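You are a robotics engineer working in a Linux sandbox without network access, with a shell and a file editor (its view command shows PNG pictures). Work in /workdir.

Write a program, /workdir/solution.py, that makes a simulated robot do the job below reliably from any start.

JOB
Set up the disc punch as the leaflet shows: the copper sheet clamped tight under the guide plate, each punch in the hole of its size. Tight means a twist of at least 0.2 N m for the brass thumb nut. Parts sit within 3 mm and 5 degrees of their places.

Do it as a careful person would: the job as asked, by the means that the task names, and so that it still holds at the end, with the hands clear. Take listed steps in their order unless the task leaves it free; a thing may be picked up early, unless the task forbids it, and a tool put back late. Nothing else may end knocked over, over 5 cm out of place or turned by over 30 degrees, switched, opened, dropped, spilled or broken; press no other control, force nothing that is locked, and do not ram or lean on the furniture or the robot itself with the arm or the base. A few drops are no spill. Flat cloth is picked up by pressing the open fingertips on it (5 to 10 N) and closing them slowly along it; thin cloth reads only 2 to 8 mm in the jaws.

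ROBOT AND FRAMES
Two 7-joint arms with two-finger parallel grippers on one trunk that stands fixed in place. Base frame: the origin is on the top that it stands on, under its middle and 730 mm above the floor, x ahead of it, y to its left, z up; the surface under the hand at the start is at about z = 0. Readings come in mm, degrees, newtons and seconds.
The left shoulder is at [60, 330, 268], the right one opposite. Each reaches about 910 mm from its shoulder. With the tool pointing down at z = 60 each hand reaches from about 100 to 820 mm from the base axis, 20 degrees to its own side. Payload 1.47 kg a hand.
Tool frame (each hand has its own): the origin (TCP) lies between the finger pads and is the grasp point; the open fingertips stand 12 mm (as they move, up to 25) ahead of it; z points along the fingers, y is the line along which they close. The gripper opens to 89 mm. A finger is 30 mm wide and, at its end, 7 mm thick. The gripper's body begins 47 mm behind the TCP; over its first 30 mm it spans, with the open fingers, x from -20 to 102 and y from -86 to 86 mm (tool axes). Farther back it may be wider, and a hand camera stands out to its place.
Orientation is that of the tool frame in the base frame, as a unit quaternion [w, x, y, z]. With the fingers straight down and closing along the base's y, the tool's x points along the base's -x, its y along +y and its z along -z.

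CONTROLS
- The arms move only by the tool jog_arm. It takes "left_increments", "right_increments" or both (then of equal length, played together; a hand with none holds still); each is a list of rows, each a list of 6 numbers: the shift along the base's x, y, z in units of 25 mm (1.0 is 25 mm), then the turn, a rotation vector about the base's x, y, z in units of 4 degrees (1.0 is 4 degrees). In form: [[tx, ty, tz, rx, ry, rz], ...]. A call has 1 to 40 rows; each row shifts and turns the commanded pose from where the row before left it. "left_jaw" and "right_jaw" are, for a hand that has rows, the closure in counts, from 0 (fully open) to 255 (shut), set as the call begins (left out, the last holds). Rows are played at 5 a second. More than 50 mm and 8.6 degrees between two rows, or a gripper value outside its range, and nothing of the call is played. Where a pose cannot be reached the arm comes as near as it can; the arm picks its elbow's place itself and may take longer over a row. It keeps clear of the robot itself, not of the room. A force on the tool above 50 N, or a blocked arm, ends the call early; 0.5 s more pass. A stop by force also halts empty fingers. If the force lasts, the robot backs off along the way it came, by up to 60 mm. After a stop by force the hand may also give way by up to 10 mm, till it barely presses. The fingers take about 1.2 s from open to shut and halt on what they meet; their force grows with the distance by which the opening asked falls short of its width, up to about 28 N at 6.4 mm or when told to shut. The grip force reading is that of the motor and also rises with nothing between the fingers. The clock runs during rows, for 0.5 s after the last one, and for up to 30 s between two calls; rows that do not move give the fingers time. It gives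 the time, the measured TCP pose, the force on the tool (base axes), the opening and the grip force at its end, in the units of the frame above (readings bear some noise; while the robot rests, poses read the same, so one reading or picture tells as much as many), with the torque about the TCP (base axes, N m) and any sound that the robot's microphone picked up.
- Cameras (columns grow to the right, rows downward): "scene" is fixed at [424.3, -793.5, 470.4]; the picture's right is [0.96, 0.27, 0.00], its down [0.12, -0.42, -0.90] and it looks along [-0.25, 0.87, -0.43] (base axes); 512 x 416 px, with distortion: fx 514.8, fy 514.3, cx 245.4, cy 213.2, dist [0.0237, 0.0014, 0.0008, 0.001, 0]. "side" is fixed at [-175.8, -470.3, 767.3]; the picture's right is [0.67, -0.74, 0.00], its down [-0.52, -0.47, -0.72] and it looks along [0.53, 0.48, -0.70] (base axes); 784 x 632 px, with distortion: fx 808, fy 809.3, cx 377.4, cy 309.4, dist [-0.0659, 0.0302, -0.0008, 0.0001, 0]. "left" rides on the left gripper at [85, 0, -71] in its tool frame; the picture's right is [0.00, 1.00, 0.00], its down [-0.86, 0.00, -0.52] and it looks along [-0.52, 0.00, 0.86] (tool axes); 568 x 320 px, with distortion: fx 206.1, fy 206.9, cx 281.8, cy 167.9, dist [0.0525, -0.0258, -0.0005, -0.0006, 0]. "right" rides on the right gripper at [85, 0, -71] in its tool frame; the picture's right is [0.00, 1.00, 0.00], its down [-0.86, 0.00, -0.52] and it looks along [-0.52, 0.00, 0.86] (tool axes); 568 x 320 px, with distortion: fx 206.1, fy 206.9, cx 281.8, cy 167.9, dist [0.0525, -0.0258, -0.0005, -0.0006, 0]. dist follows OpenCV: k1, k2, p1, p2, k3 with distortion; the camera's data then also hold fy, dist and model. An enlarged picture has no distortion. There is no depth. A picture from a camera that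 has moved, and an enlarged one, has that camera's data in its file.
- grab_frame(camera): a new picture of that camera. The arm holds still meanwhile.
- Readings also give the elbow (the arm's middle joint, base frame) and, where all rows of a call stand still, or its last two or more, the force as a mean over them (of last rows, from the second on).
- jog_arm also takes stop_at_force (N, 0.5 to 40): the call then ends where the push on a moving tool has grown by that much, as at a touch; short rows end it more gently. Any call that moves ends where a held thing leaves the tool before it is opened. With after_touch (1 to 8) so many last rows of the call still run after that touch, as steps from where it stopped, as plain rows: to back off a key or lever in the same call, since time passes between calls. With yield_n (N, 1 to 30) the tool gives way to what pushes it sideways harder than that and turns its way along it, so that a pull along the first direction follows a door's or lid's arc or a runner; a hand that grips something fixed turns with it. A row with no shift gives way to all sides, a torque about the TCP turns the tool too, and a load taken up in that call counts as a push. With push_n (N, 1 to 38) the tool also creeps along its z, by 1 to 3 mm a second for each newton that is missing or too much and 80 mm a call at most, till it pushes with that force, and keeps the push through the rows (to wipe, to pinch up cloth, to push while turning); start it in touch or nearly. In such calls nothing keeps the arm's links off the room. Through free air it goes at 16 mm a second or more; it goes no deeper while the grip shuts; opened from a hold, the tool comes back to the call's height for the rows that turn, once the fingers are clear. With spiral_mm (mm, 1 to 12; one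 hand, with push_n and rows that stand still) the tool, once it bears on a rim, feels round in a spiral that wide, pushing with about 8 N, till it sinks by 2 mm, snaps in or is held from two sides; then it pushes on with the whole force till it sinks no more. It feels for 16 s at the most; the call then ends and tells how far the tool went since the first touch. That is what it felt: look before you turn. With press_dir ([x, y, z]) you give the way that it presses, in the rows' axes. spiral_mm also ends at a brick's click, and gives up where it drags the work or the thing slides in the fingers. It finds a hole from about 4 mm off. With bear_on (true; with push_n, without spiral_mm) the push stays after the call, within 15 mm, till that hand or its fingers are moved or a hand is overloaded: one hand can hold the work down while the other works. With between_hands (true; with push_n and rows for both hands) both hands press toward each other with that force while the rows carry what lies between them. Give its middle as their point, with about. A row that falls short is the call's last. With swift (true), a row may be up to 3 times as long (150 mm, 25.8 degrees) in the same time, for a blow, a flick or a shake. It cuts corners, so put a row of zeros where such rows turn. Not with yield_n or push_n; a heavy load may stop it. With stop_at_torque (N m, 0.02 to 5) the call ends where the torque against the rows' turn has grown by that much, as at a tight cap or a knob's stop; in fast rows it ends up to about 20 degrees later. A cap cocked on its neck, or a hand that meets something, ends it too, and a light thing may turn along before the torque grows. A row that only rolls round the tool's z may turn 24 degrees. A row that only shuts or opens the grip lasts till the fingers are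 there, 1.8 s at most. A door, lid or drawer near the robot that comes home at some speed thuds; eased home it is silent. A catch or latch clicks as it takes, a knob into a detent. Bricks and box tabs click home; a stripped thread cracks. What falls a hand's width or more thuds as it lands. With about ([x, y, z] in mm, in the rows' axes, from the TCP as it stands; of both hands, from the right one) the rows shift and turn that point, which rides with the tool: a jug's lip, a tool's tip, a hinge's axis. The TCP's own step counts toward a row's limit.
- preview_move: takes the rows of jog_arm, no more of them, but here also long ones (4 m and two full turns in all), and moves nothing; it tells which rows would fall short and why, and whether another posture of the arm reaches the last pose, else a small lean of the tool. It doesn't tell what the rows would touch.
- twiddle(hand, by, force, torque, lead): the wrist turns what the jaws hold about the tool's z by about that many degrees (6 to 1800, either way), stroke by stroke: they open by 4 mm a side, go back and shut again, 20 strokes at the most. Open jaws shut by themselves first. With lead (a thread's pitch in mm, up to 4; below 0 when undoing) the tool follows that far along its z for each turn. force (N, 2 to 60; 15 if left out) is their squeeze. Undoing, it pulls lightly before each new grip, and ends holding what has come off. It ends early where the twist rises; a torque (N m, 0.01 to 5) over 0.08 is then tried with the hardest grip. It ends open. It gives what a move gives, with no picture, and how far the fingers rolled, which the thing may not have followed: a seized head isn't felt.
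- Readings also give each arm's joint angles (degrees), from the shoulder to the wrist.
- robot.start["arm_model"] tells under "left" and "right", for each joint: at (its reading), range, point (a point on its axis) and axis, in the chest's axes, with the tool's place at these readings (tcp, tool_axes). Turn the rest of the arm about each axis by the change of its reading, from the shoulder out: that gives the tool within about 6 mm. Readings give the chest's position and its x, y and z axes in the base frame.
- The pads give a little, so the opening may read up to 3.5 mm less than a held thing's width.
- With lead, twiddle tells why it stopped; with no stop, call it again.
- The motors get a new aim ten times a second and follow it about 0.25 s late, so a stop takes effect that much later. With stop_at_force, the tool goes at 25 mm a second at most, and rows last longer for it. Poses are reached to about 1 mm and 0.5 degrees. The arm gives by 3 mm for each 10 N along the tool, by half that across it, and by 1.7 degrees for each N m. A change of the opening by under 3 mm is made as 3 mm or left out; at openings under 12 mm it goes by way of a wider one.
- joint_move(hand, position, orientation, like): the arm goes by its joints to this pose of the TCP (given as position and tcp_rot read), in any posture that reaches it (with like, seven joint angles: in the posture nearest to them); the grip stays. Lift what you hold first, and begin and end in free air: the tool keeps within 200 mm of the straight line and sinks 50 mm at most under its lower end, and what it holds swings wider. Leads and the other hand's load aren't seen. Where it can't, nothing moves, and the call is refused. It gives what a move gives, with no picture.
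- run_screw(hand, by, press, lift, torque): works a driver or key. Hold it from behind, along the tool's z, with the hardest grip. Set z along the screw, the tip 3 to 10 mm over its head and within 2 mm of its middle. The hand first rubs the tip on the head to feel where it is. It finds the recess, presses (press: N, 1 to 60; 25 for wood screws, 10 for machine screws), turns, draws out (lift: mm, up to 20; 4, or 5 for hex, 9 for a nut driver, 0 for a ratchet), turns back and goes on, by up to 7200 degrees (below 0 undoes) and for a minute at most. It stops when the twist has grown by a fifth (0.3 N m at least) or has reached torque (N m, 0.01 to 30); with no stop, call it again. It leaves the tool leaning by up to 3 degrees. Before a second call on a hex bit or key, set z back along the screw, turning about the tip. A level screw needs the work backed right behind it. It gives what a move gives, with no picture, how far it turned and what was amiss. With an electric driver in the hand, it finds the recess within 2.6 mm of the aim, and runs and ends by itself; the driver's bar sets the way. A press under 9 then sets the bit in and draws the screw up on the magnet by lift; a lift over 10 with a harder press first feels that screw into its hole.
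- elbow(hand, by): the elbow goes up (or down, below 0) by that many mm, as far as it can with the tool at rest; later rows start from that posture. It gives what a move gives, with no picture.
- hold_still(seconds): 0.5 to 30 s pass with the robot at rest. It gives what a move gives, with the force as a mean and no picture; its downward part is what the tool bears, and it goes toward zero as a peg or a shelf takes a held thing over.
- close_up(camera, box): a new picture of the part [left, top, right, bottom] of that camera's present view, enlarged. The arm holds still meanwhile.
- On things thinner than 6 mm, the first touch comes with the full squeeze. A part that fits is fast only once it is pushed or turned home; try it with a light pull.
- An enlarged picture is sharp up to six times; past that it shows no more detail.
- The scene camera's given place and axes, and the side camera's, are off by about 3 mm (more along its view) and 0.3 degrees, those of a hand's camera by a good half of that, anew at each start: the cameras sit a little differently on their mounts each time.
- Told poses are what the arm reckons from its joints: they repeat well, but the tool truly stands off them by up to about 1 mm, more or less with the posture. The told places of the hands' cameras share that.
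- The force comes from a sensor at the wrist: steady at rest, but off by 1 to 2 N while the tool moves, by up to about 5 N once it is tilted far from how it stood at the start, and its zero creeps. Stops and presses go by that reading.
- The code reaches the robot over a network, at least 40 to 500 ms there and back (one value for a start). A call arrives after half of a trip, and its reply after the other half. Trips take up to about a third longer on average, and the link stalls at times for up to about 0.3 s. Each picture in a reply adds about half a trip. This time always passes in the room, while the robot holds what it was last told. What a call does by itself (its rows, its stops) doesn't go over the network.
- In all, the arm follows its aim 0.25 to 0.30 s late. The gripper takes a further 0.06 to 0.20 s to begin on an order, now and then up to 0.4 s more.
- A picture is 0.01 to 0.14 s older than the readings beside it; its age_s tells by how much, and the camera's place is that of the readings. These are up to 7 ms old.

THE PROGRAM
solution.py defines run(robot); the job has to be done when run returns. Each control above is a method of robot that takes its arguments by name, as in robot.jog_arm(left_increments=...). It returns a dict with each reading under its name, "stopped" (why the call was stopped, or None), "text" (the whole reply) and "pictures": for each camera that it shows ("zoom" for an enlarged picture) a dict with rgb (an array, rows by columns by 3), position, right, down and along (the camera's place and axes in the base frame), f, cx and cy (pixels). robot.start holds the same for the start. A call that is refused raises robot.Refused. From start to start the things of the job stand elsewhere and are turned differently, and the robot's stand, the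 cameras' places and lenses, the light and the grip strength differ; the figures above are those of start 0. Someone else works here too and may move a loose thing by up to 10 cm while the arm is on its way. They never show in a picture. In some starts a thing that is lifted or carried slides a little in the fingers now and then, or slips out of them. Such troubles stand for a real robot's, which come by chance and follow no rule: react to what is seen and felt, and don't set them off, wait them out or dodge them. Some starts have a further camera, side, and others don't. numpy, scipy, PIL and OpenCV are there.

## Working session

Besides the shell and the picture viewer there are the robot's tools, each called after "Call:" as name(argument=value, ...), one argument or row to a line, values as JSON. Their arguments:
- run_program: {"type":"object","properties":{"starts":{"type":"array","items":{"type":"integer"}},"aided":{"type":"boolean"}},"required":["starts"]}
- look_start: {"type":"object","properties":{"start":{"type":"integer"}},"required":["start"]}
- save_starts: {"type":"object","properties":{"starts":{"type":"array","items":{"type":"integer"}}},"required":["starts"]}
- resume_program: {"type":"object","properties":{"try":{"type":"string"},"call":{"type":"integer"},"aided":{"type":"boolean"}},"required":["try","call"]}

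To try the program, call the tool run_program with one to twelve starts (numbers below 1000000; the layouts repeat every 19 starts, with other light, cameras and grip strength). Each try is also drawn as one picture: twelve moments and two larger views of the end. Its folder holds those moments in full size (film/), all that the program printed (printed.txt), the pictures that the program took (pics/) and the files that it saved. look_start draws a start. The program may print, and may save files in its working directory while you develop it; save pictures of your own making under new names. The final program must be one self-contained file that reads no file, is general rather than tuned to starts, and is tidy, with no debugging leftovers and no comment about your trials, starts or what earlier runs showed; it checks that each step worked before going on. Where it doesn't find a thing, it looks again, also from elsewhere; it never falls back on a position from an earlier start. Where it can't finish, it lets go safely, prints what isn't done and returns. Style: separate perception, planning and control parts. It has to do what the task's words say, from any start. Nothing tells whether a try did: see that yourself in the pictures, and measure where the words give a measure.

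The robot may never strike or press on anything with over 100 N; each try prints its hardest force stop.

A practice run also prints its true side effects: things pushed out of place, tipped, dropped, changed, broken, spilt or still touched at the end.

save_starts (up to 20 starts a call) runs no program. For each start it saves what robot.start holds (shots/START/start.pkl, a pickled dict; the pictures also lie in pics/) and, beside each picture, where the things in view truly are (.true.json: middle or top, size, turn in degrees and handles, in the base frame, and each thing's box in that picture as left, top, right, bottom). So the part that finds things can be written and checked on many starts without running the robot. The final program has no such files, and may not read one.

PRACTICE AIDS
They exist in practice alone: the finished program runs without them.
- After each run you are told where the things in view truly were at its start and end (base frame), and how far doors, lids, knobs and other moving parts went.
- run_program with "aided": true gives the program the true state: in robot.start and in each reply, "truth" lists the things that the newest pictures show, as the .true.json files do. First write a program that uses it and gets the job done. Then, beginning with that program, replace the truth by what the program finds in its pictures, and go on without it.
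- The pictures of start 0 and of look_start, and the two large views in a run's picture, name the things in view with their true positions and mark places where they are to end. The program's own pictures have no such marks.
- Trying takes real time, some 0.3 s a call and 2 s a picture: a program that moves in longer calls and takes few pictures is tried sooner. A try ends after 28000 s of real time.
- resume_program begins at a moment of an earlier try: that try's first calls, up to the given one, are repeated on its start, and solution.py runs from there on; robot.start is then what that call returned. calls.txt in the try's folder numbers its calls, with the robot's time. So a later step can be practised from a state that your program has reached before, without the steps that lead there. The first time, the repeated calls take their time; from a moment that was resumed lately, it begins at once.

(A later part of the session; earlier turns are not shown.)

```bash
cd /workdir && cat src/00_head.py src/10_kit.py src/40_plan.py
```

```text
"""Sets up the disc punch: sheet, guide plate, two thumb nuts, seven punches.

Lengths are in mm and angles in degrees. A pose is a 4 x 4 matrix in the base frame.
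"""
import copy
import heapq
import itertools
from collections import Counter
from contextlib import suppress
from dataclasses import dataclass, field, replace
from functools import cache, cached_property

import cv2
import numpy as np
from scipy import ndimage
from scipy.spatial.transform import Rotation

# ======================================================================================
# Geometry
# ======================================================================================

UP = np.array([0.0, 0.0, 1.0])
ONES = np.ones(3, np.float32)


def pose(at=(0, 0, 0), turn=(0, 0, 0)):
    """The pose at a point, turned by a rotation vector."""
    result = np.eye(4)
    result[:3, :3] = Rotation.from_rotvec(np.array(turn, float), degrees=True).as_matrix()
    result[:3, 3] = at
    return result


UPRIGHT, UPSIDE_DOWN = pose(), pose(turn=(0, 180, 0))


def level(at, yaw=0.0):
    return pose(at, (0, 0, yaw))


def shifted(frame, shift):
    result = frame.copy()
    result[:3, 3] += shift
    return result


def apply(frame, points):
    return np.asarray(points) @ frame[:3, :3].T + frame[:3, 3]


def inverse(frame):
    return np.linalg.inv(frame)


def origin(frame):
    return frame[:3, 3]


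def turn_of(frame):
    return Rotation.from_matrix(frame[:3, :3]).as_rotvec(degrees=True)


def bearing(vector):
    return float(np.degrees(np.arctan2(vector[1], vector[0])))


def yaw_of(frame):
    return bearing(frame[:, 0])


def tilt_of(frame):
    return float(np.degrees(np.arccos(np.clip(frame[2, 2], -1, 1))))


def direction(degrees):
    return np.array([np.cos(np.radians(degrees)), np.sin(np.radians(degrees)), 0.0])


def wrapped(degrees):
    return (degrees + 180) % 360 - 180


def length(vectors):
    return np.linalg.norm(vectors, axis=-1)


def unit(vectors):
    return vectors / (length(vectors)[..., None] + 1e-9)


def alike(frame, other):
    difference = inverse(frame) @ other
    return length(origin(difference)) < 20 and length(turn_of(difference)) < 12


def tool_pose(at, heading, pitch=0.0, roll=0.0):
    """Fingers down, with the hand camera looking along the heading; pitch raises the camera."""
    return level(at, heading) @ pose(turn=(0, 180, 0)) @ pose(turn=(roll, pitch, 0))


def tool_angles(frame):
    """Heading, pitch and roll of a tool pose."""
    quaternion = Rotation.from_matrix(frame[:3, :3] * [-1, 1, -1]).as_quat()
    heading = wrapped(2 * np.degrees(np.arctan2(quaternion[2], quaternion[3])))
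    roll, pitch, _ = turn_of(inverse(tool_pose((0, 0, 0), heading)) @ frame)
    return heading, pitch, roll


# ======================================================================================
# The kit. A shape's frame lies in the middle of its top face, with z up.
#
# An outline is an array with one row for each edge point: the point, the edge's direction,
# and 1 where the side to the left of that direction is known to be the darker one.
# ======================================================================================


def line(start, end, dark=0, count=24):
    start, end = np.array(start, float), np.array(end, float)
    points = start + np.outer(np.linspace(0.06, 0.94, count), end - start)
    return np.c_[points, np.tile(unit(end - start), (count, 1)), np.full(count, dark)]


def arc(centre, radius, start=0.0, end=2 * np.pi, dark=0, count=24):
    angles = start + (end - start) * (np.arange(count) + 0.5) / count
    spokes = np.c_[np.cos(angles), np.sin(angles), np.zeros(count)]
    along = np.cross(UP, spokes) * np.sign(end - start)
    return np.c_[centre + radius * spokes, along, np.full(count, dark)]


def beside_disc(rows, eye, z, radius):
    """Those rows that a level disc about the axis doesn't hide from the eye."""
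    sight = eye - rows[:, :3]
    share = (z - rows[:, 2]) / (sight[:, 2] + 1e-9)
    crossing = rows[:, :2] + share[:, None] * sight[:, :2]
    return rows[(share < 0) | (share > 1) | (length(crossing) > radius)]


class Cylinder:
    """The edges of an upright cylinder as an eye sees them."""

    def __init__(self, eye, radius):
        self.radius = radius
        middle = np.arctan2(eye[1], eye[0])
        half = np.arccos(min(0.999, radius / max(length(eye[:2]), 1e-6)))
        self.left, self.right = middle - half, middle + half

    def near_rim(self, z, **style):
        return arc(z * UP, self.radius, self.left, self.right, **style)

    def far_rim(self, z, **style):
        return arc(z * UP, self.radius, self.right, self.left + 2 * np.pi, **style)

    def sides(self, low, high, **style):
        left, right = (self.radius * direction(np.degrees(a)) for a in (self.left, self.right))
        return np.vstack([line(right + low * UP, right + high * UP, **style),
                          line(left + high * UP, left + low * UP, **style)])


@dataclass(frozen=True)
class Slab:
    name: str
    length: float
    width: float
    height: float
    holes: tuple = ()

    def outline(self, eye):
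        """The face that is turned to the eye."""
        z, way = (0, 1) if eye[2] > -self.height / 2 else (-self.height, -1)
        corners = np.array([[1, -1, 1], [1, 1, 1], [-1, 1, 1], [-1, -1, 1]])
        corners = corners * [self.length / 2, self.width / 2, z]
        sides = [line(corners[i - 1], corners[i]) for i in range(4)]
        holes = self.holes if abs(unit(eye)[2]) > 0.3 else ()
        return np.vstack(sides + [arc((x, y, z), r, 0, way * 2 * np.pi, dark=1) for x, y, r in holes])


@dataclass(frozen=True)
class Punch:
    width: int
    height = 60.0
    cap = 14.0
    bevel = 1.5

    @property
    def name(self):
        return f"{self.width} mm punch"

    def outline(self, eye):
        body = Cylinder(eye, self.width / 2)
        steep = abs(eye[2]) > length(eye[:2]) + body.radius
        end, z = (body, -self.bevel) if steep else (Cylinder(eye, body.radius - self.bevel), 0)
        if eye[2] > 0:
            crown = end.far_rim(z, dark=1)
        else:
            crown = arc(z * UP, end.radius, end.right, end.left, dark=1)
        if eye[2] > -self.height:
            foot = body.near_rim(-self.height, count=16)
        else:
            foot = arc(-self.height * UP, body.radius - 0.2, count=40 if steep else 24)
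        if length(eye[:2]) - body.radius < 0.08 * abs(eye[2]):
            return crown if eye[2] > 0 else foot
        upper = np.vstack([crown, body.near_rim(-self.cap, dark=1),
                           body.sides(-self.cap, -self.bevel, dark=1, count=6),
                           body.sides(-self.height, -self.cap, count=14)])
        return np.vstack([foot, upper[::3] if steep and eye[2] < 0 else upper])


@dataclass(frozen=True)
class Nut:
    name = "thumb nut"
    width = 26.0
    height = 17.0
    head = 10.0
    face = 24.2
    hub = 16.0
    bore = 8.4

    def outline(self, eye):
        head, face, hub = (Cylinder(eye, width / 2) for width in (self.width, self.face, self.hub))
        sides = head.sides(1 - self.head, -1, count=3 if abs(eye[2]) > length(eye[:2]) else 8)
        neck = np.vstack([hub.sides(-self.height, -self.head, count=6),
                          hub.near_rim(-self.height, count=14)])
        if eye[2] < -self.height - 0.2 * length(eye[:2]):
            shoulder = arc(-self.head * UP, face.radius, count=30)
            for z in np.linspace(-self.height, -self.head - 1, 4):
                shoulder = beside_disc(shoulder, eye, z, hub.radius)
            return np.vstack([sides, neck, shoulder, face.near_rim(0, count=16),
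                              hub.far_rim(-self.height, count=10),
                              arc(-self.height * UP, self.bore / 2, 2 * np.pi, 0, dark=1, count=16)])
        neck = beside_disc(neck, eye, -self.head, head.radius)
        if eye[2] < 0.2 * length(eye[:2]):
            return np.vstack([sides, neck, face.near_rim(0), face.near_rim(-self.head, count=16)])
        return np.vstack([sides, neck, arc(0 * UP, face.radius, count=40),
                          arc(0 * UP, self.bore / 2, dark=1), head.near_rim(1 - self.head, count=12)])


# Along the plate, x runs to the right of someone who faces the red stripe, and y away from them.
HOLES = {25: (36.0, 11.5), 22: (-3.0, 11.5), 19: (-38.0, 11.5),
         16: (40.5, -16.0), 14: (12.0, -16.0), 12: (-15.0, -16.0), 10: (-40.5, -16.0)}
STUDS = ((-66.0, 0.0), (66.0, 0.0))
STUD_WIDTH, STUD_HEIGHT, THREAD_LEAD = 8.0, 28.0, 1.25

DIE = Slab("die", 156, 56, 26, tuple((*at, size / 2 + 0.2) for size, at in HOLES.items()))
DIE_BASE = Slab("die base", 196, 74, 7)
SHEET = Slab("copper sheet", 118, 58, 1)
PLATE = Slab("guide plate", 156, 56, 11,
             tuple((*at, size / 2 + 1) for size, at in HOLES.items())
             + tuple((*at, 5.05) for at in STUDS))
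NUT = Nut()
PUNCHES = {size: Punch(size) for size in HOLES}
REST = Slab("plate rest", 84, 174, 7)
REST_BAR = Slab("bar of the rest", 12, 44, 16)
STAND = Slab("punch stand", 152, 96, 20)
LEAFLET_WIDTH, LEAFLET_HEIGHT, LEAFLET_DEPTH = 420.0, 265.0, 193.0


@dataclass
class Solid:
    """A box or a cylinder, given by the pose of its middle and its half sizes."""

    pose: np.ndarray
    half: tuple
    round: bool = False

    def distance(self, points):
        local = np.abs((points - origin(self.pose)) @ self.pose[:3, :3])
        if self.round:
            local[..., 0], local[..., 1] = length(local[..., :2]), 0
        excess = local - self.half
        return length(np.maximum(excess, 0)) + np.minimum(excess.max(axis=-1), 0)


@dataclass(eq=False)
class Part:
    shape: object
    pose: np.ndarray
    quality: float = 0.0

    @property
    def top(self):
        return origin(self.pose)

    @property
    def middle(self):
        return apply(self.pose, -self.shape.height / 2 * UP)

    @property
    def solid(self):
        shape, slab = self.shape, isinstance(self.shape, Slab)
        size = np.array([shape.length if slab else shape.width, shape.width, shape.height])
        return Solid(shifted(self.pose, self.middle - self.top), size / 2, round=not slab)

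    @property
    def bottom(self):
        """The height of the lowest point."""
        solid, rise = self.solid, np.abs(self.pose[2, :3])
        if solid.round:
            rise = np.array([length(rise[:2]), 0, rise[2]])
        return self.middle[2] - rise @ solid.half


def faces(slab):
    """The frames of those faces of a slab that can be told apart."""
    return (UPRIGHT, shifted(UPSIDE_DOWN, -slab.height * UP)) if slab.holes else (UPRIGHT,)


def symmetries(shape):
    """The turns about its axis that leave a shape as it is."""
    if shape is PLATE:
        return (0,)
    return (0, 180) if shape is SHEET else range(0, 360, 15)


# ======================================================================================
# Planning
# ======================================================================================

SHOULDERS = {"left": np.array([60.0, 330.0, 268.0]), "right": np.array([60.0, -330.0, 268.0])}
SIDES = {"left": 1, "right": -1}
UPPER_ARM, FOREARM, WRIST_OFFSET, WRIST_RADIUS, TOOL_LENGTH = 298.0, 351.0, 76.0, 62.0, 247.0
FINGER_HALF_WIDTH, FULL_OPENING = 15.0, 88.8
PICK_HOVER, PLACE_HOVER, STRAIGHT_RISE, CARRY_HEIGHT = 55.0, 30.0, 38.0, 78.0
RELEASE_PLAY, STEEP_PITCH = 5.0, 55
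PITCHES = (0, -15, 15, -25, 30, -35, 45, STEEP_PITCH)
SAG = 12.0  # room left under a load in case it sinks in the fingers


@dataclass
class Scene:
    """What is known of the table."""

    die: Part
    leaflet: np.ndarray
    holders: dict = field(default_factory=dict)
    loose: list = field(default_factory=list)
    fitted: list = field(default_factory=list)

    def note_holders(self):
        """The rest and the stand are known by the parts that they hold."""
        slabs = [part for part in self.loose if isinstance(part.shape, Slab)
                 and abs(part.bottom - REST_BAR.height) < 3]
        if len(slabs) == 2 and abs(length(slabs[0].top - slabs[1].top) - 100) < 5:
            frame = level((slabs[0].top + slabs[1].top) * [0.5, 0.5, 0], yaw_of(slabs[1].pose))
            bars = [Part(REST_BAR, frame @ pose((x, y, REST_BAR.height)))
                    for x in (-36, 36) for y in (-50, 50)]
            self.holders[REST] = [Part(REST, frame @ pose(REST.height * UP)), *bars]
        row = sorted((part.top for part in self.loose if part.shape.width < 15 and part.top[2] > 55),
                     key=lambda top: -top[1])
        if len(row) == 3 and length(row[2] - row[0]) < 80 and length(row[0] + row[2] - 2 * row[1]) < 9:
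            frame = level((*row[1][:2], STAND.height), bearing(row[2] - row[0]))
            self.holders[STAND] = [Part(STAND, frame @ pose((-18, 24, 0)))]

    def tall_things(self):
        """The leaflet, the wall behind it, and the robot's mast."""
        lean = np.degrees(np.arctan2(LEAFLET_DEPTH, LEAFLET_HEIGHT))
        slope = np.hypot(LEAFLET_DEPTH, LEAFLET_HEIGHT)
        leaflet = self.leaflet @ pose(turn=(-lean, 0, 0)) @ pose((0, 100, slope / 2))
        wall = apply(self.leaflet, (0, LEAFLET_DEPTH, 0))[0]
        return [Solid(leaflet, (LEAFLET_WIDTH / 2 + 5, 103, slope / 2)),
                Solid(pose((wall + 500, 0, 0)), (500, 2000, 2000)),
                Solid(pose(turn=(0, -15, 0)) @ pose(550 * UP), (25, 25, 500))]

    def surroundings(self):
        pedestals = [Solid(pose(at * [1, 1, 0]), (62, 62, 330), round=True) for at in SHOULDERS.values()]
        return [*self.tall_things(), *pedestals, Solid(pose(), (50, 50, 120), round=True)]

    def things(self, without=None):
        base = Part(DIE_BASE, shifted(self.die.pose, (DIE_BASE.height - DIE.height) * UP))
        parts = [self.die, base, *itertools.chain(*self.holders.values()), *self.loose, *self.fitted]
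        stud = np.array([STUD_WIDTH, STUD_WIDTH, STUD_HEIGHT]) / 2
        return ([part.solid for part in parts if part is not without]
                + [Solid(self.die.pose @ pose((*at, stud[2])), stud, round=True) for at in STUDS])

    def screens(self, part):
        """What may hide some of a part's edges."""
        if isinstance(part.shape, Slab):
            return [other.solid for other in self.loose + self.fitted if not isinstance(other.shape, Slab)]
        return self.things(part)

    def obstacles(self, without=None):
        return self.surroundings() + self.things(without)

    def is_new(self, part, without=None):
        """Whether a find is neither part of the surroundings nor something known already."""
        known = [other for other in (self.die, *self.loose, *self.fitted) if other is not without]
        if isinstance(part.shape, Slab):
            twins = (PLATE, DIE) if part.shape is PLATE else (SHEET,)
            taken = any(length(other.top - part.top) < 7 for other in known if other.shape in twins)
        else:
            axis = np.linspace(part.top, 2 * part.middle - part.top, 7)
            taken = any(other.solid.distance(axis).min() < 0 or other.solid.distance(part.top) < 4
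< truncated lines 392-485 >
...(rise) * direction(bearing(out)) + np.sin(rise) * UP)
        self.twist = bearing(-offset @ tool[:3, :2])
        forearm = self.wrist - self.elbow
        self.bend = bearing((forearm @ axis, -forearm @ offset))
        self.from_other_arm = length(([self.flange, origin(tool)] - shoulder * [1, -1, 1])[:, :2]).min()

    @property
    def possible(self):
        return (115 < self.stretch < 635 and abs(self.twist) < 162 and self.bend > 15
                and self.from_other_arm > 195)

    @property
    def strain(self):
        return ((self.twist / 130) ** 4 + max(0, self.stretch - 450) / 100
                + (max(0, 165 - self.stretch) / 13) ** 2 + max(0, 250 - self.from_other_arm) / 10)

    @property
    def points(self):
        """Points along the wrist and the forearm."""
        return np.array([self.flange, *np.linspace(self.wrist, (self.wrist + self.elbow) / 2, 3)])


def clearance(solids, tool, opening, load=None):
    """The least distance between the gripper, with what it holds, and the solids."""
    local = gripper_points(round(opening))
    if load:
        local = np.vstack([local, np.pad(load.points, ((0, 0), (0, 1)))])
    points, middle = apply(tool, local[:, :3]), apply(tool, (20, 0, -45))
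    near = [solid for solid in solids if solid.distance(middle) < 190]
    return min(((solid.distance(points) - local[:, 3]).min() for solid in near), default=40.0)


def arm_is_clear(scene, posture):
    """Whether the wrist and the forearm keep off the tall things and over the low ones."""
    centres = posture.points
    room = [centres[:, 2] - 65, *(solid.distance(centres) for solid in scene.tall_things())]
    return np.min(room) > WRIST_RADIUS


def above(tool, rise):
    """The pose that lies higher by rise; once clear of its work, a leaning tool also draws back."""
    return shifted(tool, rise * UP - np.clip(rise - STRAIGHT_RISE, 0, 90) * tool[:3, 2] * [1, 1, 0])


def way_up(tool, rise):
    return [above(tool, min(rise, STRAIGHT_RISE)), above(tool, rise)]


def awkwardness(scene, solids, hand, tool, opening):
    """A cost for working at a pose; infinite where the arm can't be there."""
    postures = Posture(hand, tool), Posture(hand, above(tool, PICK_HOVER))
    if not all(posture.possible and arm_is_clear(scene, posture) for posture in postures):
        return np.inf
    local = gripper_points(round(opening))
    points = apply(tool, local[:, :3])
    room = clearance(solids, tool, opening)
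    if room < 0.5 or (points[:, 2] < local[:, 3]).any():
        return np.inf
    from_pedestal = length((points - SHOULDERS[hand])[:, :2]).min()
    return postures[0].strain + 8 / (1 + min(room, 20)) + max(0, 85 - from_pedestal) / 2


def arm_coordinates(hand, tool):
    """Reach and swing about the shoulder, height, the heading relative to the swing, pitch, roll."""
    offset = origin(tool) - SHOULDERS[hand]
    heading, pitch, roll = tool_angles(tool)
    swing = bearing(offset)
    return np.array([length(offset[:2]), swing, tool[2, 3], (heading - swing) % 360, pitch, roll])


def arm_pose(hand, reach, swing, height, turn=180.0, pitch=0.0, roll=0.0):
    at = SHOULDERS[hand] * [1, 1, 0] + reach * direction(swing) + height * UP
    return tool_pose(at, swing + turn, pitch, roll)


def sweep(hand, start, end, tuck=0.0):
    """Poses between two sets of arm coordinates. The wrist never passes its stop on the way."""
    change = np.abs(np.array(end) - start)
    way = length([change[0], np.radians(change[1]) * max(start[0], end[0]), change[2]])
    count = int(max(way + 2 * tuck, 3 * change[3:].max()) / 22) + 2
    rows = np.linspace(start, end, count)
    bulge, bow = min(max(0, 260 - (start[0] + end[0]) / 2), way / 3), np.sin(np.linspace(0, np.pi, count))
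    rows[:, 0] += bulge * bow - tuck * np.minimum(2 * bow, 1)
    return [arm_pose(hand, *row) for row in rows]


def plan_route(scene, hand, start, goal, opening, load):
    """The lowest clear way from one pose to another, or None."""
    solids = scene.obstacles()
    lowest = max(min(start[2, 3], goal[2, 3]),
                 CARRY_HEIGHT + start[2, 3] - load.at(start).bottom if load else 135)
    for tuck, height in itertools.product((0, 90), lowest + np.array([0, 15, 30, 50, 80, 130, 220])):
        up, down = (way_up(tool, max(0, height - tool[2, 3])) for tool in (start, goal))
        poses = sweep(hand, arm_coordinates(hand, up[1]), arm_coordinates(hand, down[1]), tuck)
        postures = [Posture(hand, tool) for tool in poses]
        if (np.abs(np.diff([posture.twist for posture in postures])) > 90).any():
            continue
        if all(arm_is_clear(scene, posture) and clearance(solids, shifted(tool, -SAG * UP), opening, load) > 8
               for tool, posture in zip(poses[1:-1], postures[1:-1])):
            return [up[0], *poses, down[0], goal]
    return None


def points_down(tool):
    return tool[2, 2] < -0.45


def grip_pose(point, low, width, heading, pitch, aside=0.0):
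    """The pose with the pads on the vertical through a point and their lowest corner at height low."""
    tool, tip = tool_pose((0, 0, 0), heading, pitch), finger_reach(width)
    corner = -FINGER_HALF_WIDTH * np.sign(pitch)
    contact = apply(tool, (corner * min(1, abs(pitch) / 55) + aside, 0, tip))
    return shifted(tool, (*(np.array(point[:2]) - contact[:2]), low - apply(tool, (corner, 0, tip))[2]))


def slab_grasps(part, pitch):
    """Across the width. The less the pads get of a slab, the nearer to its middle they have to be."""
    if part.shape is PLATE:
        holds = [(9.3, 14), (6.5, 7), (4.5, 0)]
    else:
        holds = [(8.0, 28), (4.5, 28)] + ([] if pitch else [(-1.5, 12)])
    for cost, (bite, leeway) in zip((2.5, 4, 7), holds):
        asides = sorted(set(np.linspace(-leeway, leeway, 5)), key=abs)
        for aside, face, heading in itertools.product(asides, faces(part.shape), (0, 180)):
            tool = part.pose @ face @ grip_pose((aside, 0), -bite, part.shape.width, heading, pitch)
            if points_down(tool):
                yield cost + abs(aside) / 3, [tool]


def lying_grasps(part, pitch):
    """Across a round part's axis, or by its two ends."""
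    shape, headings = part.shape, bearing(part.pose[:, 2]) + np.array([0, 180])
    depths = (NUT.head / 2,) if shape is NUT else (18, 6, 32, 48)
    for (cost, depth), bite, heading in itertools.product(enumerate(depths), (9, 3), headings):
        point = apply(part.pose, -depth * UP)
        low = max(point[2] - bite, part.bottom + 0.8)
        yield cost + 6 / bite, [grip_pose(point, low, shape.width, heading, pitch)]
    if abs(tilt_of(part.pose) - 90) < 12 and abs(pitch) <= 30:
        low = part.bottom + shape.width / 4
        for aside, heading in itertools.product((0, -7, 7, -13, 13), headings + 90):
            yield 3 + abs(aside) / 8, [grip_pose(part.middle, low, shape.height, heading, pitch, aside)]


def standing_grasps(part, pitch):
    """Across a round part, from any side."""
    shape = part.shape
    outward = bearing(min((part.top - shoulder for shoulder in SHOULDERS.values()), key=length))
    headings = outward + np.arange(0, 360, 15)
    holds = list(itertools.product((14.5, 7.5) if shape is NUT else (28, 20, 12), (0, -7, 7)))
    if shape is not NUT and abs(pitch) > 20:  # by the pads' foremost corner, which keeps the hand back
        holds.append((32, 10 * np.sign(pitch) + pitch / 7))
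    for bite, aside in holds:
        low = part.bottom + shape.height - bite
        yield (70 / bite + abs(aside) / 8,
               [grip_pose(part.top, low, shape.width, heading, pitch, aside) for heading in headings])


def grasps(part, pitch):
    """Ways to take a part, as (cost, tool poses that all hold it alike)."""
    if isinstance(part.shape, Slab):
        return slab_grasps(part, pitch)
    return lying_grasps(part, pitch) if 8 < tilt_of(part.pose) < 172 else standing_grasps(part, pitch)


def placements(scene, hand, load, target, spins, without=None):
    """The tool poses that put a load at a pose turned by one of the spins: (cost, pose), best first."""
    solids, found = scene.obstacles(without), []
    for spin in spins:
        tool = level(origin(target), spin) @ shifted(target, -origin(target)) @ inverse(load.grip)
        if points_down(tool):
            found.append((awkwardness(scene, solids, hand, tool, load.width + RELEASE_PLAY), tool))
    return sorted((item for item in found if item[0] < np.inf), key=lambda item: item[0])


def free_spots(scene, hand, without=None):
    """Places on the table near the die that have much room about them, best first."""
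    spots = scene.die.top * [1, 1, 0] + lattice((240, 240, 0), 20)
    reach = length((spots - SHOULDERS[hand])[:, :2])
    room = np.min([solid.distance(spots + 8 * UP) for solid in scene.obstacles(without)], axis=0)
    usable = (reach > 240) & (reach < 560) & (room > 35) & (spots[:, 0] > 130)
    kept = []
    for spot in spots[usable][np.argsort((np.abs(reach - 370) / 12 - np.minimum(room, 105))[usable])]:
        if all(length(spot - other) > 50 for other in kept):
            kept.append(spot)
    return kept[:5]


def lean(part, tool):
    """By how much the tool would have to lean to hold the part upright."""
    return 180 - tilt_of(inverse(tool) @ part.pose)


def can_be_raised(scene, solids, part):
    """Whether a hand can lean so far over the top of a lying part that it can stand it up."""
    return any(lean(part, tool) < STEEP_PITCH + 3 and awkwardness(scene, solids, hand, tool, FULL_OPENING) < 3
               for _, (tool,) in itertools.islice(grasps(part, STEEP_PITCH), 2) for hand in SHOULDERS)


def resting_poses(scene, hand, shape, lying, without):
    """Where a part may be left: upright, or else with its axis lying."""
    if isinstance(shape, Slab) and REST in scene.holders and not lying:
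        rest = shifted(scene.holders[REST][0].pose, -REST.height * UP)
        yield from (rest @ pose((0, y, REST_BAR.height + shape.height)) for y in (50, -50))
    half = Part(shape, UPRIGHT).solid.half
    for spot in free_spots(scene, hand, without):
        if lying:
            yield from (pose(spot + half[0] * UP, (0, side, 0)) for side in (90, -90))
        else:
            yield level(spot + shape.height * UP)


def set_downs(scene, hand, load, lying, without=None):
    """Tool poses that leave a load in a free place."""
    solids = scene.obstacles(without)
    for target in resting_poses(scene, hand, load.shape, lying, without):
        spins = range(0, 360, 15 if Part(load.shape, target).bottom < 1 else 180)
        tools = (tool for _, tool in placements(scene, hand, load, target, spins, without)
                 if clearance(solids, shifted(tool, 4 * UP), load.width + 18, load) > 3
                 and (not lying or can_be_raised(scene, solids, load.at(tool))))
        yield from itertools.islice(tools, 3)


def onward_cost(scene, hand, part, tool, seat):
    """What it takes to bring a part to its seat once it is held like this."""
    load = Load.taken(part, tool)
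    if tilt_of(part.pose) < 30:
        direct = placements(scene, hand, load, seat, symmetries(part.shape), part)
        if direct:
            return direct[0][0]
    angle = lean(part, tool)
    if angle < STEEP_PITCH + 3 and next(set_downs(scene, hand, load, False, part), None) is not None:
        return 12 + angle / 10
    least = 90 if isinstance(part.shape, Slab) else 0
    return 30 + abs(angle - 90) / 10 if least <= angle < 148 else np.inf


def plan_picks(scene, part, seat):
    """(hand, tool pose, opening) for taking a part, best first."""
    solids, ready, serial = scene.obstacles(part), [], itertools.count()
    ways = [(cost + abs(pitch) / 10 + risk, Load.taken(part, tools[0]).width + play, tools)
            for pitch in PITCHES for cost, tools in grasps(part, pitch) for play, risk in ((18, 0), (7, 3))]
    for cost, opening, tools in sorted(ways, key=lambda way: way[0]):
        while ready and ready[0][0] < cost + 2:
            yield heapq.heappop(ready)[2:]
        for hand in SHOULDERS:
            costs = np.array([awkwardness(scene, solids, hand, tool, opening) for tool in tools])
            if costs.min() < np.inf:
                costs += cost + onward_cost(scene, hand, part, tools[0], seat)
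            for index in np.argsort(costs)[:4]:
                if costs[index] < np.inf:
                    heapq.heappush(ready, (costs[index], next(serial), hand, tools[index], opening))
    while ready:
        yield heapq.heappop(ready)[2:]


def plan_drags(scene, part):
    """(hand, tool pose, shift) for drawing a part into the open with the shut fingers, best first."""
    solids = scene.obstacles(part)
    points = Load(part.shape, part.pose, None).points

    def room(shift):
        return sum(min(solid.distance(points + share * shift).min() for solid in solids)
                   for share in (0.3, 0.6, 1, 1.5))

    shifts = heapq.nlargest(5, (35 * direction(way) for way in range(0, 360, 15)), key=room)
    if isinstance(part.shape, Slab):
        spots = apply(part.pose, [(*HOLES[size], 0) for size in (22, 25, 19)])
    else:
        spots = [part.middle + (part.middle[2] - part.bottom) * UP]
    found = []
    for (rank, shift), spot, hand in itertools.product(enumerate(shifts), spots, SHOULDERS):
        for side, pitch in itertools.product((90, -90, 0, 180), (45, -35)):
            tool = grip_pose(spot, spot[2], 0, bearing(shift) + side, pitch)
            cost = sum(awkwardness(scene, solids, hand, end, 0) for end in (tool, shifted(tool, shift)))
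            cost += rank + length(spot - part.middle) / 12 + 4 * (side % 180 == 0)
            found.append((cost, hand, tool, shift))
    return [way[1:] for way in sorted(found, key=lambda way: way[0]) if way[0] < np.inf]


def lookout(hand, x, y, height):
    """A pose high over the table with the camera over (x, y), looking to the hand's own side."""
    side = SIDES[hand]
    coordinates = arm_coordinates(hand, tool_pose((x, y + 85 * side, height), 90 * side))
    coordinates[0] = np.clip(coordinates[0], 250, 620)
    return arm_pose(hand, *coordinates)


def survey_stations(hand, attempt):
    """Poses from which a hand sees its half of the table; each attempt has other ones."""
    first, last = (150, -170) if hand == "left" else (-380, 20)
    near, far, slide = ((250, 400, 0), (400, 190, 40), (330, 410, -40))[attempt % 3]
    rows = np.arange(first, last - SIDES[hand], -80 * SIDES[hand]) + slide * SIDES[hand]
    return [lookout(hand, x, y, 330) for x, y in zip(itertools.cycle((near, far)), rows)]


def inspection_stations(hand, point):
    """Three poses that show a point from well apart."""
    x, back = np.clip(point[0], 250, 340), -SIDES[hand]
    if abs(point[1] - SHOULDERS[hand][1]) < 220:
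        x = 350
    return [lookout(hand, x + dx, point[1] + back * dy, 290)
            for dx, dy in ((-70, 40), (70, 40), (0, 190))]
```

```bash
cd /workdir && sed -n 72,178p src/40_plan.py
```

```text
        known = [other for other in (self.die, *self.loose, *self.fitted) if other is not without]
        if isinstance(part.shape, Slab):
            twins = (PLATE, DIE) if part.shape is PLATE else (SHEET,)
            taken = any(length(other.top - part.top) < 7 for other in known if other.shape in twins)
        else:
            axis = np.linspace(part.top, 2 * part.middle - part.top, 7)
            taken = any(other.solid.distance(axis).min() < 0 or other.solid.distance(part.top) < 4
                        for other in known if other.shape in kin(part.shape))
        return not taken and all(solid.distance(part.top) > 6 for solid in self.surroundings())


@dataclass
class Load:
    """A part in the fingers, with its pose in the tool's frame and the tool pose that took it."""

    shape: object
    grip: np.ndarray
    source: np.ndarray

    @classmethod
    def taken(cls, part, tool):
        """Closing fingers centre a part and square it to their pads."""
        grip = inverse(tool) @ part.pose
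        square = pose(origin(grip) * [1, 0, 1], (0, bearing(grip[[2, 0], 2]), 0))
        if isinstance(part.shape, Slab):
            square = square @ level((0, 0, 0), 90 * round(yaw_of(inverse(square) @ grip) / 90))
        elif abs(grip[1, 2]) > 0.6:
            square = inverse(tool) @ level(part.top, bearing(part.pose[:, 2])) @ pose(turn=(0, 90, 0))
        return cls(part.shape, square, tool)

    @property
    def by_its_ends(self):
        return abs(self.grip[1, 2]) > 0.6

    @property
    def width(self):
        return self.shape.height if self.by_its_ends else self.shape.width

    def at(self, tool):
        return Part(self.shape, tool @ self.grip)

    @property
    def points(self):
        solid = self.at(np.eye(4)).solid
        return apply(solid.pose, block(*zip(-solid.half, solid.half), spacing=8))


def finger_reach(opening):
    """How far the fingertips stand ahead of the TCP."""
    return np.interp(opening, [0, 8, 23, 33, 47, 61, 75, 89],
                     [24.2, 25.0, 25.3, 24.7, 23.3, 20.9, 17.3, 12.3])


def fingertip_height(tool, opening):
    """The height of the fingertips' lowest corner."""
    corners = [(side * FINGER_HALF_WIDTH, 0, finger_reach(opening)) for side in (1, -1)]
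    return apply(tool, corners)[:, 2].min()


def block(*ranges, spacing):
    """Points on the faces of a box."""
    axes = [np.linspace(low, high, int(np.ceil((high - low) / spacing)) + 1) for low, high in ranges]
    points = np.stack(np.meshgrid(*axes), axis=-1).reshape(-1, 3)
    return points[((points == points[0]) | (points == points[-1])).any(axis=1)]


@cache
def gripper_points(opening):
    """Points on the gripper in the tool's frame, each with the room that it should be given."""
    tip, gap = finger_reach(opening), opening / 2
    pieces = [(block((-15, 15), (gap, gap + 7), (tip - 40, tip), spacing=5), 0),            # finger
              (block((-8, 8), (gap + 7, gap + 15), (tip - 40, tip - 12), spacing=5), 0),    # its rib
              (block((-18, 18), (gap, gap + 42), (-77, tip - 45), spacing=14), 5),          # links
              (block((-38, 38), (0, 60), (-150, -52), spacing=25), 8),                      # body
              (block((68, 112), (0, 18), (-108, -60), spacing=12), 7),                      # camera
              (block((-62, 80), (0, 25), (-155, -102), spacing=28), 10)]                    # its mount
    half = np.vstack([np.c_[points, np.full(len(points), room)] for points, room in pieces])
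    return np.vstack([half, half * [1, -1, 1, 1]])


def finger_solids(tool, opening):
    return [Solid(tool @ pose((0, side * (opening / 2 + 9), finger_reach(opening) - 45)), (16, 9, 45))
            for side in (1, -1)]


class Posture:
    """How an arm stands, with its elbow up, when the tool is at a pose."""

    def __init__(self, hand, tool):
        shoulder, axis = SHOULDERS[hand], tool[:3, 2]
        self.flange = origin(tool) - TOOL_LENGTH * axis
        self.elbow = shoulder + UPPER_ARM * UP
        for _ in range(4):
            back = self.elbow - self.flange
            offset = unit(back - (back @ axis) * axis)
            self.wrist = self.flange + WRIST_OFFSET * offset
            out = self.wrist - shoulder
            self.stretch = length(out)
            cosine = (UPPER_ARM ** 2 + self.stretch ** 2 - FOREARM ** 2) / (2 * UPPER_ARM * self.stretch)
            rise = np.arctan2(out[2], length(out[:2])) + np.arccos(np.clip(cosine, -1, 1))
            self.elbow = shoulder + UPPER_ARM * (np.cos(rise) * direction(bearing(out)) + np.sin(rise) * UP)
        self.twist = bearing(-offset @ tool[:3, :2])
        forearm = self.wrist - self.elbow
        self.bend = bearing((forearm @ axis, -forearm @ offset))
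        self.from_other_arm = length(([self.flange, origin(tool)] - shoulder * [1, -1, 1])[:, :2]).min()

    @property
```

```bash
cd /workdir && cat src/60_job.py
```

```text
@dataclass(frozen=True)
class Step:
    """A part, and where the middle of its top comes when it is put on, in the die's frame."""

    shape: object
    place: tuple


CLAMPED = SHEET.height + PLATE.height
NUT_ENTRY, NUT_TRAVEL = 8.2, 7.5
STEPS = (Step(SHEET, (0, 0, SHEET.height)),
         Step(PLATE, (0, 0, CLAMPED)),
         *(Step(NUT, (*at, CLAMPED + NUT.height + NUT_TRAVEL)) for at in STUDS),
         *(Step(PUNCHES[size], (*at, CLAMPED - PLATE.height + Punch.height)) for size, at in HOLES.items()))
PLATE_STEP = STEPS[1]
NUT_STEPS = tuple(step for step in STEPS if step.shape is NUT)
TIGHTENING_TORQUES = (0.3, 0.27, 0.24, 0.22)
SETBACKS_ALLOWED, DRAGS_ALLOWED = 14, 8


def field_of_view(shape):
    return shape.length / 2 + 20 if isinstance(shape, Slab) else shape.height / 2 + 28


class Job:
    def __init__(self, robot):
        self.arms = {hand: Arm(robot, hand) for hand in SHOULDERS}
        self.arm = self.arms["left"]
        self.scene = None
        self.die_seen_by = {}
        self.done = {}
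        self.tight = False
        self.scenery = []
        self.failed_grasps = []
        self.drags = 0
        self.mishap = None

    # ---- Getting about

    def use(self, hand):
        """Makes a hand the working one; the other waits at its parking pose."""
        if hand != self.arm.hand:
            self.withdraw()
            self.arm = self.arms[hand]

    def withdraw(self):
        if length(origin(self.arm.tool) - origin(self.arm.park)) > 20:
            if self.travel(self.arm.park):
                self.arm.square_up()
            else:
                self.arm.rise(2 * PICK_HOVER)
                self.arm.stand_by()

    def travel(self, goal, then=(), opening=None, margin=0.0):
        """Goes to a pose if that, and the poses to come after it, can be reached."""
        arm = self.arm
        arm.raise_elbow()
        if self.scene:
            widest = max(arm.opening, opening or 0)
            route = plan_route(self.scene, arm.hand, arm.tool, goal, widest, arm.load)
        else:
            route = sweep(arm.hand, arm_coordinates(arm.hand, arm.tool), arm_coordinates(arm.hand, goal))
        return bool(route) and arm.reaches(route, then, margin) and arm.follow(route, opening=opening)

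    def both_hands(self):
        for hand in sorted(self.arms, key=lambda hand: hand != self.arm.hand):
            self.use(hand)
            yield hand

    # ---- Looking

    def survey(self, attempt):
        """Views of the table. Later attempts also take in the part behind the shoulders."""
        return [self.arm.look_over_table(x) for hand in self.both_hands()
                for station in survey_stations(hand, attempt) if self.travel(station, opening=FULL_OPENING)
                for x in ((300, 0) if attempt else (300,))]

    def get_bearings(self):
        for arm in self.arms.values():
            arm.stand_by()
        for attempt in range(3):
            views = self.survey(attempt)
            die = find_die(views)
            leaflet = find_leaflet(views, die) if die else None
            if leaflet is not None:
                break
        else:
            raise Unfinished("the die and its leaflet can't be found")
        self.scene, self.mishap = Scene(die, leaflet), die.top
        for _ in self.both_hands():
            self.calibrate()
        self.count_parts(views)

    def calibrate(self):
        """Finds the die, and how the hand's camera truly sits, from views on three sides."""
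        arm, die, views = self.arm, self.scene.die, []
        swing = bearing(die.top - SHOULDERS[arm.hand])
        for turn in sorted((60, 180, 300), key=lambda turn: abs(turn - 180 - 3 * arm.twist)):
            if self.travel(tool_pose(die.top + 25 * direction(swing + turn) + 125 * UP, swing + turn)):
                views.append(arm.look(die.top, 80))
        if len(views) < 2:
            raise Unfinished(f"the {arm.hand} hand doesn't get over the die")
        frame, error = find_mount_error(views, die)
        arm.camera.mount = arm.camera.mount @ error
        if agreement(views, DIE.outline, frame) < 0.6:
            raise Unfinished(f"the {arm.hand} camera doesn't show the die clearly")
        self.die_seen_by[arm.hand] = die.pose = frame

    def look_at(self, part):
        """A close view of a part from where the hand is."""
        return self.arm.look(part.middle, field_of_view(part.shape) - 12).past(self.scene.screens(part))

    def views_of(self, point, radius):
        """Close views of a spot from three sides."""
        if abs(point[1] + 70) > 110:
            self.use("left" if point[1] > 0 else "right")
        return [self.arm.look(point, radius) for station in inspection_stations(self.arm.hand, point)
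                if self.travel(station, opening=FULL_OPENING)]

    def inspect(self, guess):
        """The part that a close look shows at a guess, or None if that is nothing new."""
        views = self.views_of(spot_of(guess), field_of_view(guess.shape) + 10)
        views = [view.past(self.scene.screens(guess)) for view in views]
        part = identify(views, guess) if len(views) > 1 else None
        return part if part and self.scene.is_new(part, guess) else None

    def missing(self):
        wanted = Counter(step.shape for step in STEPS if step not in self.done)
        return wanted - Counter(part.shape for part in self.scene.loose)

    def count_parts(self, views):
        """Lists the loose parts that a survey shows, and looks closer for those that it lacks."""
        scene = self.scene
        scene.loose = []
        for shape in (SHEET, PLATE):
            if shape in self.missing():
                guesses = slab_guesses(views, shape, [REST_BAR.height + shape.height])
                scene.loose += [guess for guess in guesses if guess.quality > 0.8 and scene.is_new(guess)][:1]
        for shape, heights in ((NUT, [13]), (PUNCHES[16], [53, 58])):
            guesses = itertools.islice(filter(scene.is_new, round_guesses(views, shape, heights)), 45)
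            for part in ranked([identify_upright(views, guess) for guess in guesses]):
                if part.quality > SURE and part.shape in self.missing() and scene.is_new(part):
                    scene.loose.append(part)
        scene.note_holders()
        for shape in list(self.missing()):
            self.search_for(shape, views)
        if not self.missing() and not self.scenery:
            self.scenery = [spot_of(guess) for shape in (NUT, PUNCHES[16])
                            for guess in self.suspects(views, shape) if scene.is_new(guess)]

    def search_for(self, shape, views):
        """Looks closely at one suspect after the other. If none is certain, the likeliest is listed."""
        uncertain = []
        for guess in itertools.islice(filter(self.scene.is_new, self.suspects(views, shape)), 6):
            if shape not in self.missing():
                return
            part = self.inspect(guess)
            if part and part.quality > CERTAIN:
                self.scene.loose.append(part)
            else:
                self.scenery.append(spot_of(guess))
                uncertain += [part] if part and part.shape == shape else []
        if shape in self.missing():
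            self.scene.loose += ranked(filter(self.scene.is_new, uncertain))[:1]

    def suspects(self, views, shape):
        """Places where a part may lie that has fallen: those that are new and in the open first."""
        if isinstance(shape, Slab):
            return slab_guesses(views, shape, shape.height + np.arange(0, 50, 9))
        solids = self.scene.obstacles()

        def doubt(guess):
            spot = spot_of(guess)
            old = any(length((spot - other) * [1, 1, 0.4]) < 12 for other in self.scenery)
            buried = min(solid.distance(spot) for solid in solids) < 2
            return 0.4 * old + 0.2 * buried + length(spot - self.mishap) / 1200 - guess.quality

        fallen = sorted(round_guesses(views, shape, np.arange(3, 100, 5.0)), key=doubt)
        if shape is NUT:
            return fallen
        on_their_caps = sorted(round_guesses(views, shape, np.arange(20, 100, 5.0), UPSIDE_DOWN), key=doubt)
        return fallen[:3] + [guess for guess in on_their_caps if abs(guess.bottom) < 12][:2] + fallen[3:]

    def locate(self, step):
        """A loose part for a step, as it lies now."""
        for attempt in range(4):
            if attempt:
                self.count_parts(self.survey(attempt))
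            guesses = [part for part in self.scene.loose if part.shape == step.shape]
            if guesses:
                guess = min(guesses, key=lambda part: length(part.top - origin(self.seat(step))))
                part = self.inspect(guess)
                self.scene.loose.remove(guess)
                if part:
                    self.scene.loose.append(part)
                    if part.shape == step.shape:
                        return part
                self.mishap = guess.top
        raise Unfinished(f"the {step.shape.name} can't be found")

    def check_work(self):
        """Looks at all that has been put on, and takes back the steps whose parts are out of place."""
        views = self.views_of(self.scene.die.top + 25 * UP, field_of_view(DIE))
        correction = inverse(self.seat_error(views))
        for step, part in list(self.done.items()):
            if step.shape is SHEET and PLATE_STEP in self.done:
                continue
            seen = seen_again([view.past(self.scene.screens(part)) for view in views], part)
            if not (seen and self.is_seated(Part(step.shape, correction @ seen.pose), step)):
                self.scene.fitted.remove(self.done.pop(step))
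                self.scene.loose += [seen] if seen else []

    # ---- Handling

    def seat(self, step):
        return self.die_seen_by[self.arm.hand] @ pose(step.place)

    def is_seated(self, part, step):
        offset = inverse(self.seat(step)) @ part.pose
        turned = min(abs(wrapped(yaw_of(offset) - spin)) for spin in symmetries(part.shape))
        sunk = NUT_TRAVEL if part.shape is NUT else 0
        return (length(origin(offset)[:2]) < 2.2 and -2.5 - sunk < offset[2, 3] < 2.5
                and tilt_of(offset) < 4 and (turned < 3 or not isinstance(part.shape, Slab)))

    def approaches(self, part, step):
        """Goes over one grasp in reach after the other, first those unlike the ones that failed."""
        for margin, since in ((7, 0), (3, len(self.failed_grasps))):
            for hand, grasp, opening in itertools.islice(plan_picks(self.scene, part, self.seat(step)), 120):
                if any(hand == other and alike(grasp, old) for other, old in self.failed_grasps[since:]):
                    continue
                self.use(hand)
                self.arm.set_opening(opening)
                if self.travel(above(grasp, PICK_HOVER), [above(grasp, PLACE_HOVER), grasp], margin=margin):
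                    yield grasp
                    self.failed_grasps.append((hand, grasp))

    def take_hold(self, part, grasp):
        """From over a grasp, aims once more, goes down and grips. Tells whether that worked."""
        arm = self.arm
        seen = follow_up(self.look_at(part), part)
        if not seen:
            raise Setback(f"the {part.shape.name} is no longer where it was")
        if isinstance(part.shape, Slab) or tilt_of(part.pose) > 45:
            grasp = seen.pose @ inverse(part.pose) @ grasp
        else:
            grasp = shifted(grasp, seen.top - part.top)
        if not arm.settle(shifted(grasp, 28 * UP)):
            return False
        lies_flat = part.shape is SHEET and fingertip_height(inverse(seen.pose) @ grasp, SHEET.width) > -2
        if lies_flat:
            arm.set_opening(SHEET.width + RELEASE_PLAY)
            arm.touch(shifted(grasp, -9 * UP), force=3, step=0.8)
        else:
            arm.touch(grasp, force=4, step=2.5)
        return arm.tool[2, 3] < grasp[2, 3] + 3 and arm.grip(Load.taken(seen, arm.tool), lies_flat)

    def pick(self, part, step):
        """Picks a part up. Tells whether the fingers can get at it at all."""
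        for tries, grasp in enumerate(self.approaches(part, step), 1):
            if self.take_hold(part, grasp):
                self.scene.loose.remove(part)
                self.arm.rise(PLACE_HOVER, step=8)
                return True
            self.arm.rise(PICK_HOVER)
            if tries == 5:
                raise Setback(f"the fingers get no hold on the {part.shape.name}")
        return False

    def drag(self, part):
        """Presses a corner of the shut fingers on a part, or into a hole of the plate, and pulls."""
        self.drags += 1
        for hand, tool, shift in plan_drags(self.scene, part)[:20] if self.drags <= DRAGS_ALLOWED else ():
            self.use(hand)
            arm = self.arm
            arm.set_opening(0)
            if self.travel(above(tool, PICK_HOVER), [tool, shifted(tool, shift)]):
                arm.move([shifted(tool, 10 * UP)], step=8)
                arm.touch(shifted(tool, -8 * UP), force=4)
                if part.shape is PLATE:
                    arm.touch(shifted(arm.tool, shift), force=20, step=3)
                else:
                    arm.press(6, [shifted(arm.tool, shift)], step=3)
                arm.rise(PICK_HOVER)
                part.pose = shifted(part.pose, shift)
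                return
        raise Unfinished(f"neither hand can get at the {part.shape.name}")

    def check_grip(self):
        """Sees how the load lies in the fingers now. Tells whether it has slid."""
        arm, load = self.arm, self.arm.load
        if load.by_its_ends:
            return False
        seen = grip_seen(self.look_at(load.at(arm.tool)), load.shape, load.grip)
        change, load.grip = inverse(load.grip) @ seen.pose, shifted(seen.pose, (0, -seen.pose[1, 3], 0))
        return length(origin(change)) > 2.5 or length(turn_of(change)) > 2

    def bring(self, choices):
        """Carries the load over the first tool pose in reach. Gives that pose, or None."""
        arm = self.arm
        for _ in range(4):
            for tool in itertools.islice(choices(), 12):
                rise = PLACE_HOVER + (10 if isinstance(arm.load.shape, Slab) else 0)
                if self.travel(shifted(tool, rise * UP), [tool]):
                    break
            else:
                return None
            target = tool @ arm.load.grip
            if not self.check_grip():
                break
        return target @ inverse(arm.load.grip)

    def set_down(self):
        """Leaves the load on a free spot, upright if the grip allows it, or else where it came from."""
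        arm = self.arm

        def choices():
            for lying in (False, True):
                yield from itertools.islice(set_downs(self.scene, arm.hand, arm.load, lying), 5)
            yield arm.load.source

        tool = self.bring(choices)
        if tool is None:
            raise Unfinished(f"there is no room to put the {arm.load.shape.name} down")
        arm.move([shifted(tool, 12 * UP)], step=8)
        arm.touch(shifted(tool, -8 * UP), force=3)
        self.scene.loose.append(arm.load.at(arm.tool))
        arm.release()
        arm.rise(PICK_HOVER)

    def lower_into_seat(self, seat):
        """Lowers the load onto its seat, feeling for the hole or stud. Tells whether it got there."""
        arm, shape = self.arm, self.arm.load.shape
        entry = STUD_HEIGHT if isinstance(shape, Slab) else NUT_ENTRY if shape is NUT else PLATE.height
        home = min(entry - 4, 6)

        def offset():
            return arm.load.at(arm.tool).top - origin(seat)

        if not arm.settle(shifted(seat, (entry + 6) * UP) @ inverse(arm.load.grip)):
            return False
        arm.touch(shifted(arm.tool, -(offset()[2] + 4) * UP), force=3 if shape is SHEET else 7)
        if offset()[2] > 3:
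            self.check_grip()
        if shape is not SHEET and 1.8 < offset()[2] < entry - 2.5:
            arm.press(10, rest=10, yield_n=2)
        for _ in range(2):
            if shape is not SHEET and home < offset()[2] < entry + 3:
                arm.press(10, rest=3, spiral_mm=4)
        return -6 < offset()[2] < home and length(offset()[:2]) < 5

    def seat_error(self, views, screens=()):
        """How far off the die shows in these views."""
        work = Part(DIE, self.die_seen_by[self.arm.hand])
        if PLATE_STEP in self.done:
            work = Part(PLATE, self.seat(PLATE_STEP))
        screens = [*screens, *(part.solid for part in self.scene.fitted + self.scene.loose
                               if part.top[2] > work.top[2] + 3 or work.shape is DIE)]
        return work_error([view.past(screens) for view in views], work)

    def put_on(self, step):
        """Puts the load in its place. Tells whether this grip allowed it."""
        arm = self.arm

        def choices():
            return (tool for _, tool in
                    placements(self.scene, arm.hand, arm.load, self.seat(step), symmetries(step.shape)))

        for _ in range(3):
            tool = self.bring(choices)
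            if tool is None:
                return False
            view = arm.look(origin(self.seat(PLATE_STEP)), 62)
            screens = [arm.load.at(arm.tool).solid, *finger_solids(arm.tool, arm.opening)]
            if self.lower_into_seat(self.seat_error([view], screens) @ tool @ arm.load.grip):
                arm.release()
                arm.rise(PICK_HOVER)
                return True
            arm.move([shifted(arm.tool, 20 * UP)], step=5)
        return False

    def sits_right(self, part, step):
        """Whether a part shows where it is thought to be, and that is its place."""
        seen = seen_again([self.look_at(part)], part)
        return bool(seen) and self.is_seated(seen, step)

    def install(self, step):
        for _ in range(9):
            part = self.locate(step)
            if self.is_seated(part, step):
                self.scene.loose.remove(part)
                break
            hides_sheet = self.lies_on_sheet(part)
            if not self.pick(part, step):
                self.drag(part)
                continue
            if not hides_sheet and self.put_on(step):
                part = Part(step.shape, self.seat(step))
                if not self.sits_right(part, step):
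                    raise Setback(f"the {step.shape.name} doesn't show in its place")
                break
            self.set_down()
            if hides_sheet:
                raise Setback("the guide plate may have shifted the sheet")
        else:
            raise Setback(f"no grip on the {step.shape.name} lets it be put in its place")
        self.done[step] = part
        self.scene.fitted.append(part)

    def lies_on_sheet(self, part):
        over_die = part.solid.distance(self.scene.die.top) < 50 and part.top[2] > DIE.height
        return part.shape is PLATE and over_die

    # ---- The nuts

    def turn_nut(self, step, **limit):
        """Turns a nut till the twist rises. Gives the reason for the stop and the nut's height."""
        arm, nut = self.arm, self.done[step]
        top = np.r_[origin(self.seat(step))[:2], nut.top[2]]
        grasp = grip_pose(top, top[2] - 10.8, NUT.width, bearing(SHOULDERS[arm.hand] - top), 0)
        if not self.travel(above(grasp, 25), [grasp], NUT.width + 12):
            raise Setback("the nut on the stud is out of reach")
        if not arm.settle(above(grasp, 16)) or arm.touch(shifted(arm.tool, -16 * UP), force=5, step=2.5):
            raise Setback("the fingers don't get down beside the nut")
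        stop = next(filter(None, (arm.screw(**limit) for _ in range(1 if limit else 5))), "")
        arm.set_opening(NUT.width + 12)
        arm.rise(PICK_HOVER)
        arm.unwind()
        lowest = Part(NUT, shifted(self.seat(step), -NUT_TRAVEL * UP))
        seen = seen_again([self.look_at(nut)], lowest)
        if not (seen and self.is_seated(seen, step)):
            return stop, False
        nut.pose = seen.pose
        return stop, nut.top[2] < lowest.top[2] + 1.5

    def tighten(self):
        """Runs both nuts down onto the plate, then tightens them in turn and the first once more."""
        for step in NUT_STEPS:
            if not any(self.turn_nut(step)[1] for _ in range(3)):
                raise Setback("a nut doesn't run down its stud")
        for step in (*NUT_STEPS, NUT_STEPS[0]):
            results = (self.turn_nut(step, torque=torque) for torque in TIGHTENING_TORQUES)
            if not any(down and "torque asked for" in stop for stop, down in results):
                raise Setback("a nut doesn't get tight")
        self.tight = True

    # ---- The whole job

    def work(self):
        self.get_bearings()
        for setbacks in range(SETBACKS_ALLOWED):
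            try:
                if setbacks:
                    self.recover()
                for step in STEPS:
                    if isinstance(step.shape, Punch) and not self.tight:
                        self.tighten()
                    if step not in self.done:
                        self.install(step)
                self.check_work()
                if not self.left_to_do():
                    return
            except Setback as setback:
                print(f"Setback: {setback}.")
                self.mishap = origin(self.arm.tool)
        raise Unfinished("there were too many setbacks")

    def recover(self):
        """Frees the hand and finds out how things stand."""
        self.free_hand()
        self.count_parts(self.survey(0))
        if self.done and not any(map(self.lies_on_sheet, self.scene.loose)):
            self.check_work()

    def free_hand(self):
        self.arm.jog(way_up(self.arm.tool, PICK_HOVER), step=8)
        if self.arm.load:
            self.set_down()

    def left_to_do(self):
        return ([f"put on the {step.shape.name}" for step in STEPS if step not in self.done]
                + ([] if self.tight else ["tighten the nuts"]))


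def run(robot):
    job = Job(robot)
    troubles = Setback, Unfinished, robot.Refused
    try:
        job.work()
        print("The disc punch is set up.")
    except troubles as reason:
        print(f"Stopped, since {reason}. Not done: {', '.join(job.left_to_do())}.")
        with suppress(*troubles):
            job.free_hand()
    with suppress(*troubles):
        job.withdraw()
```

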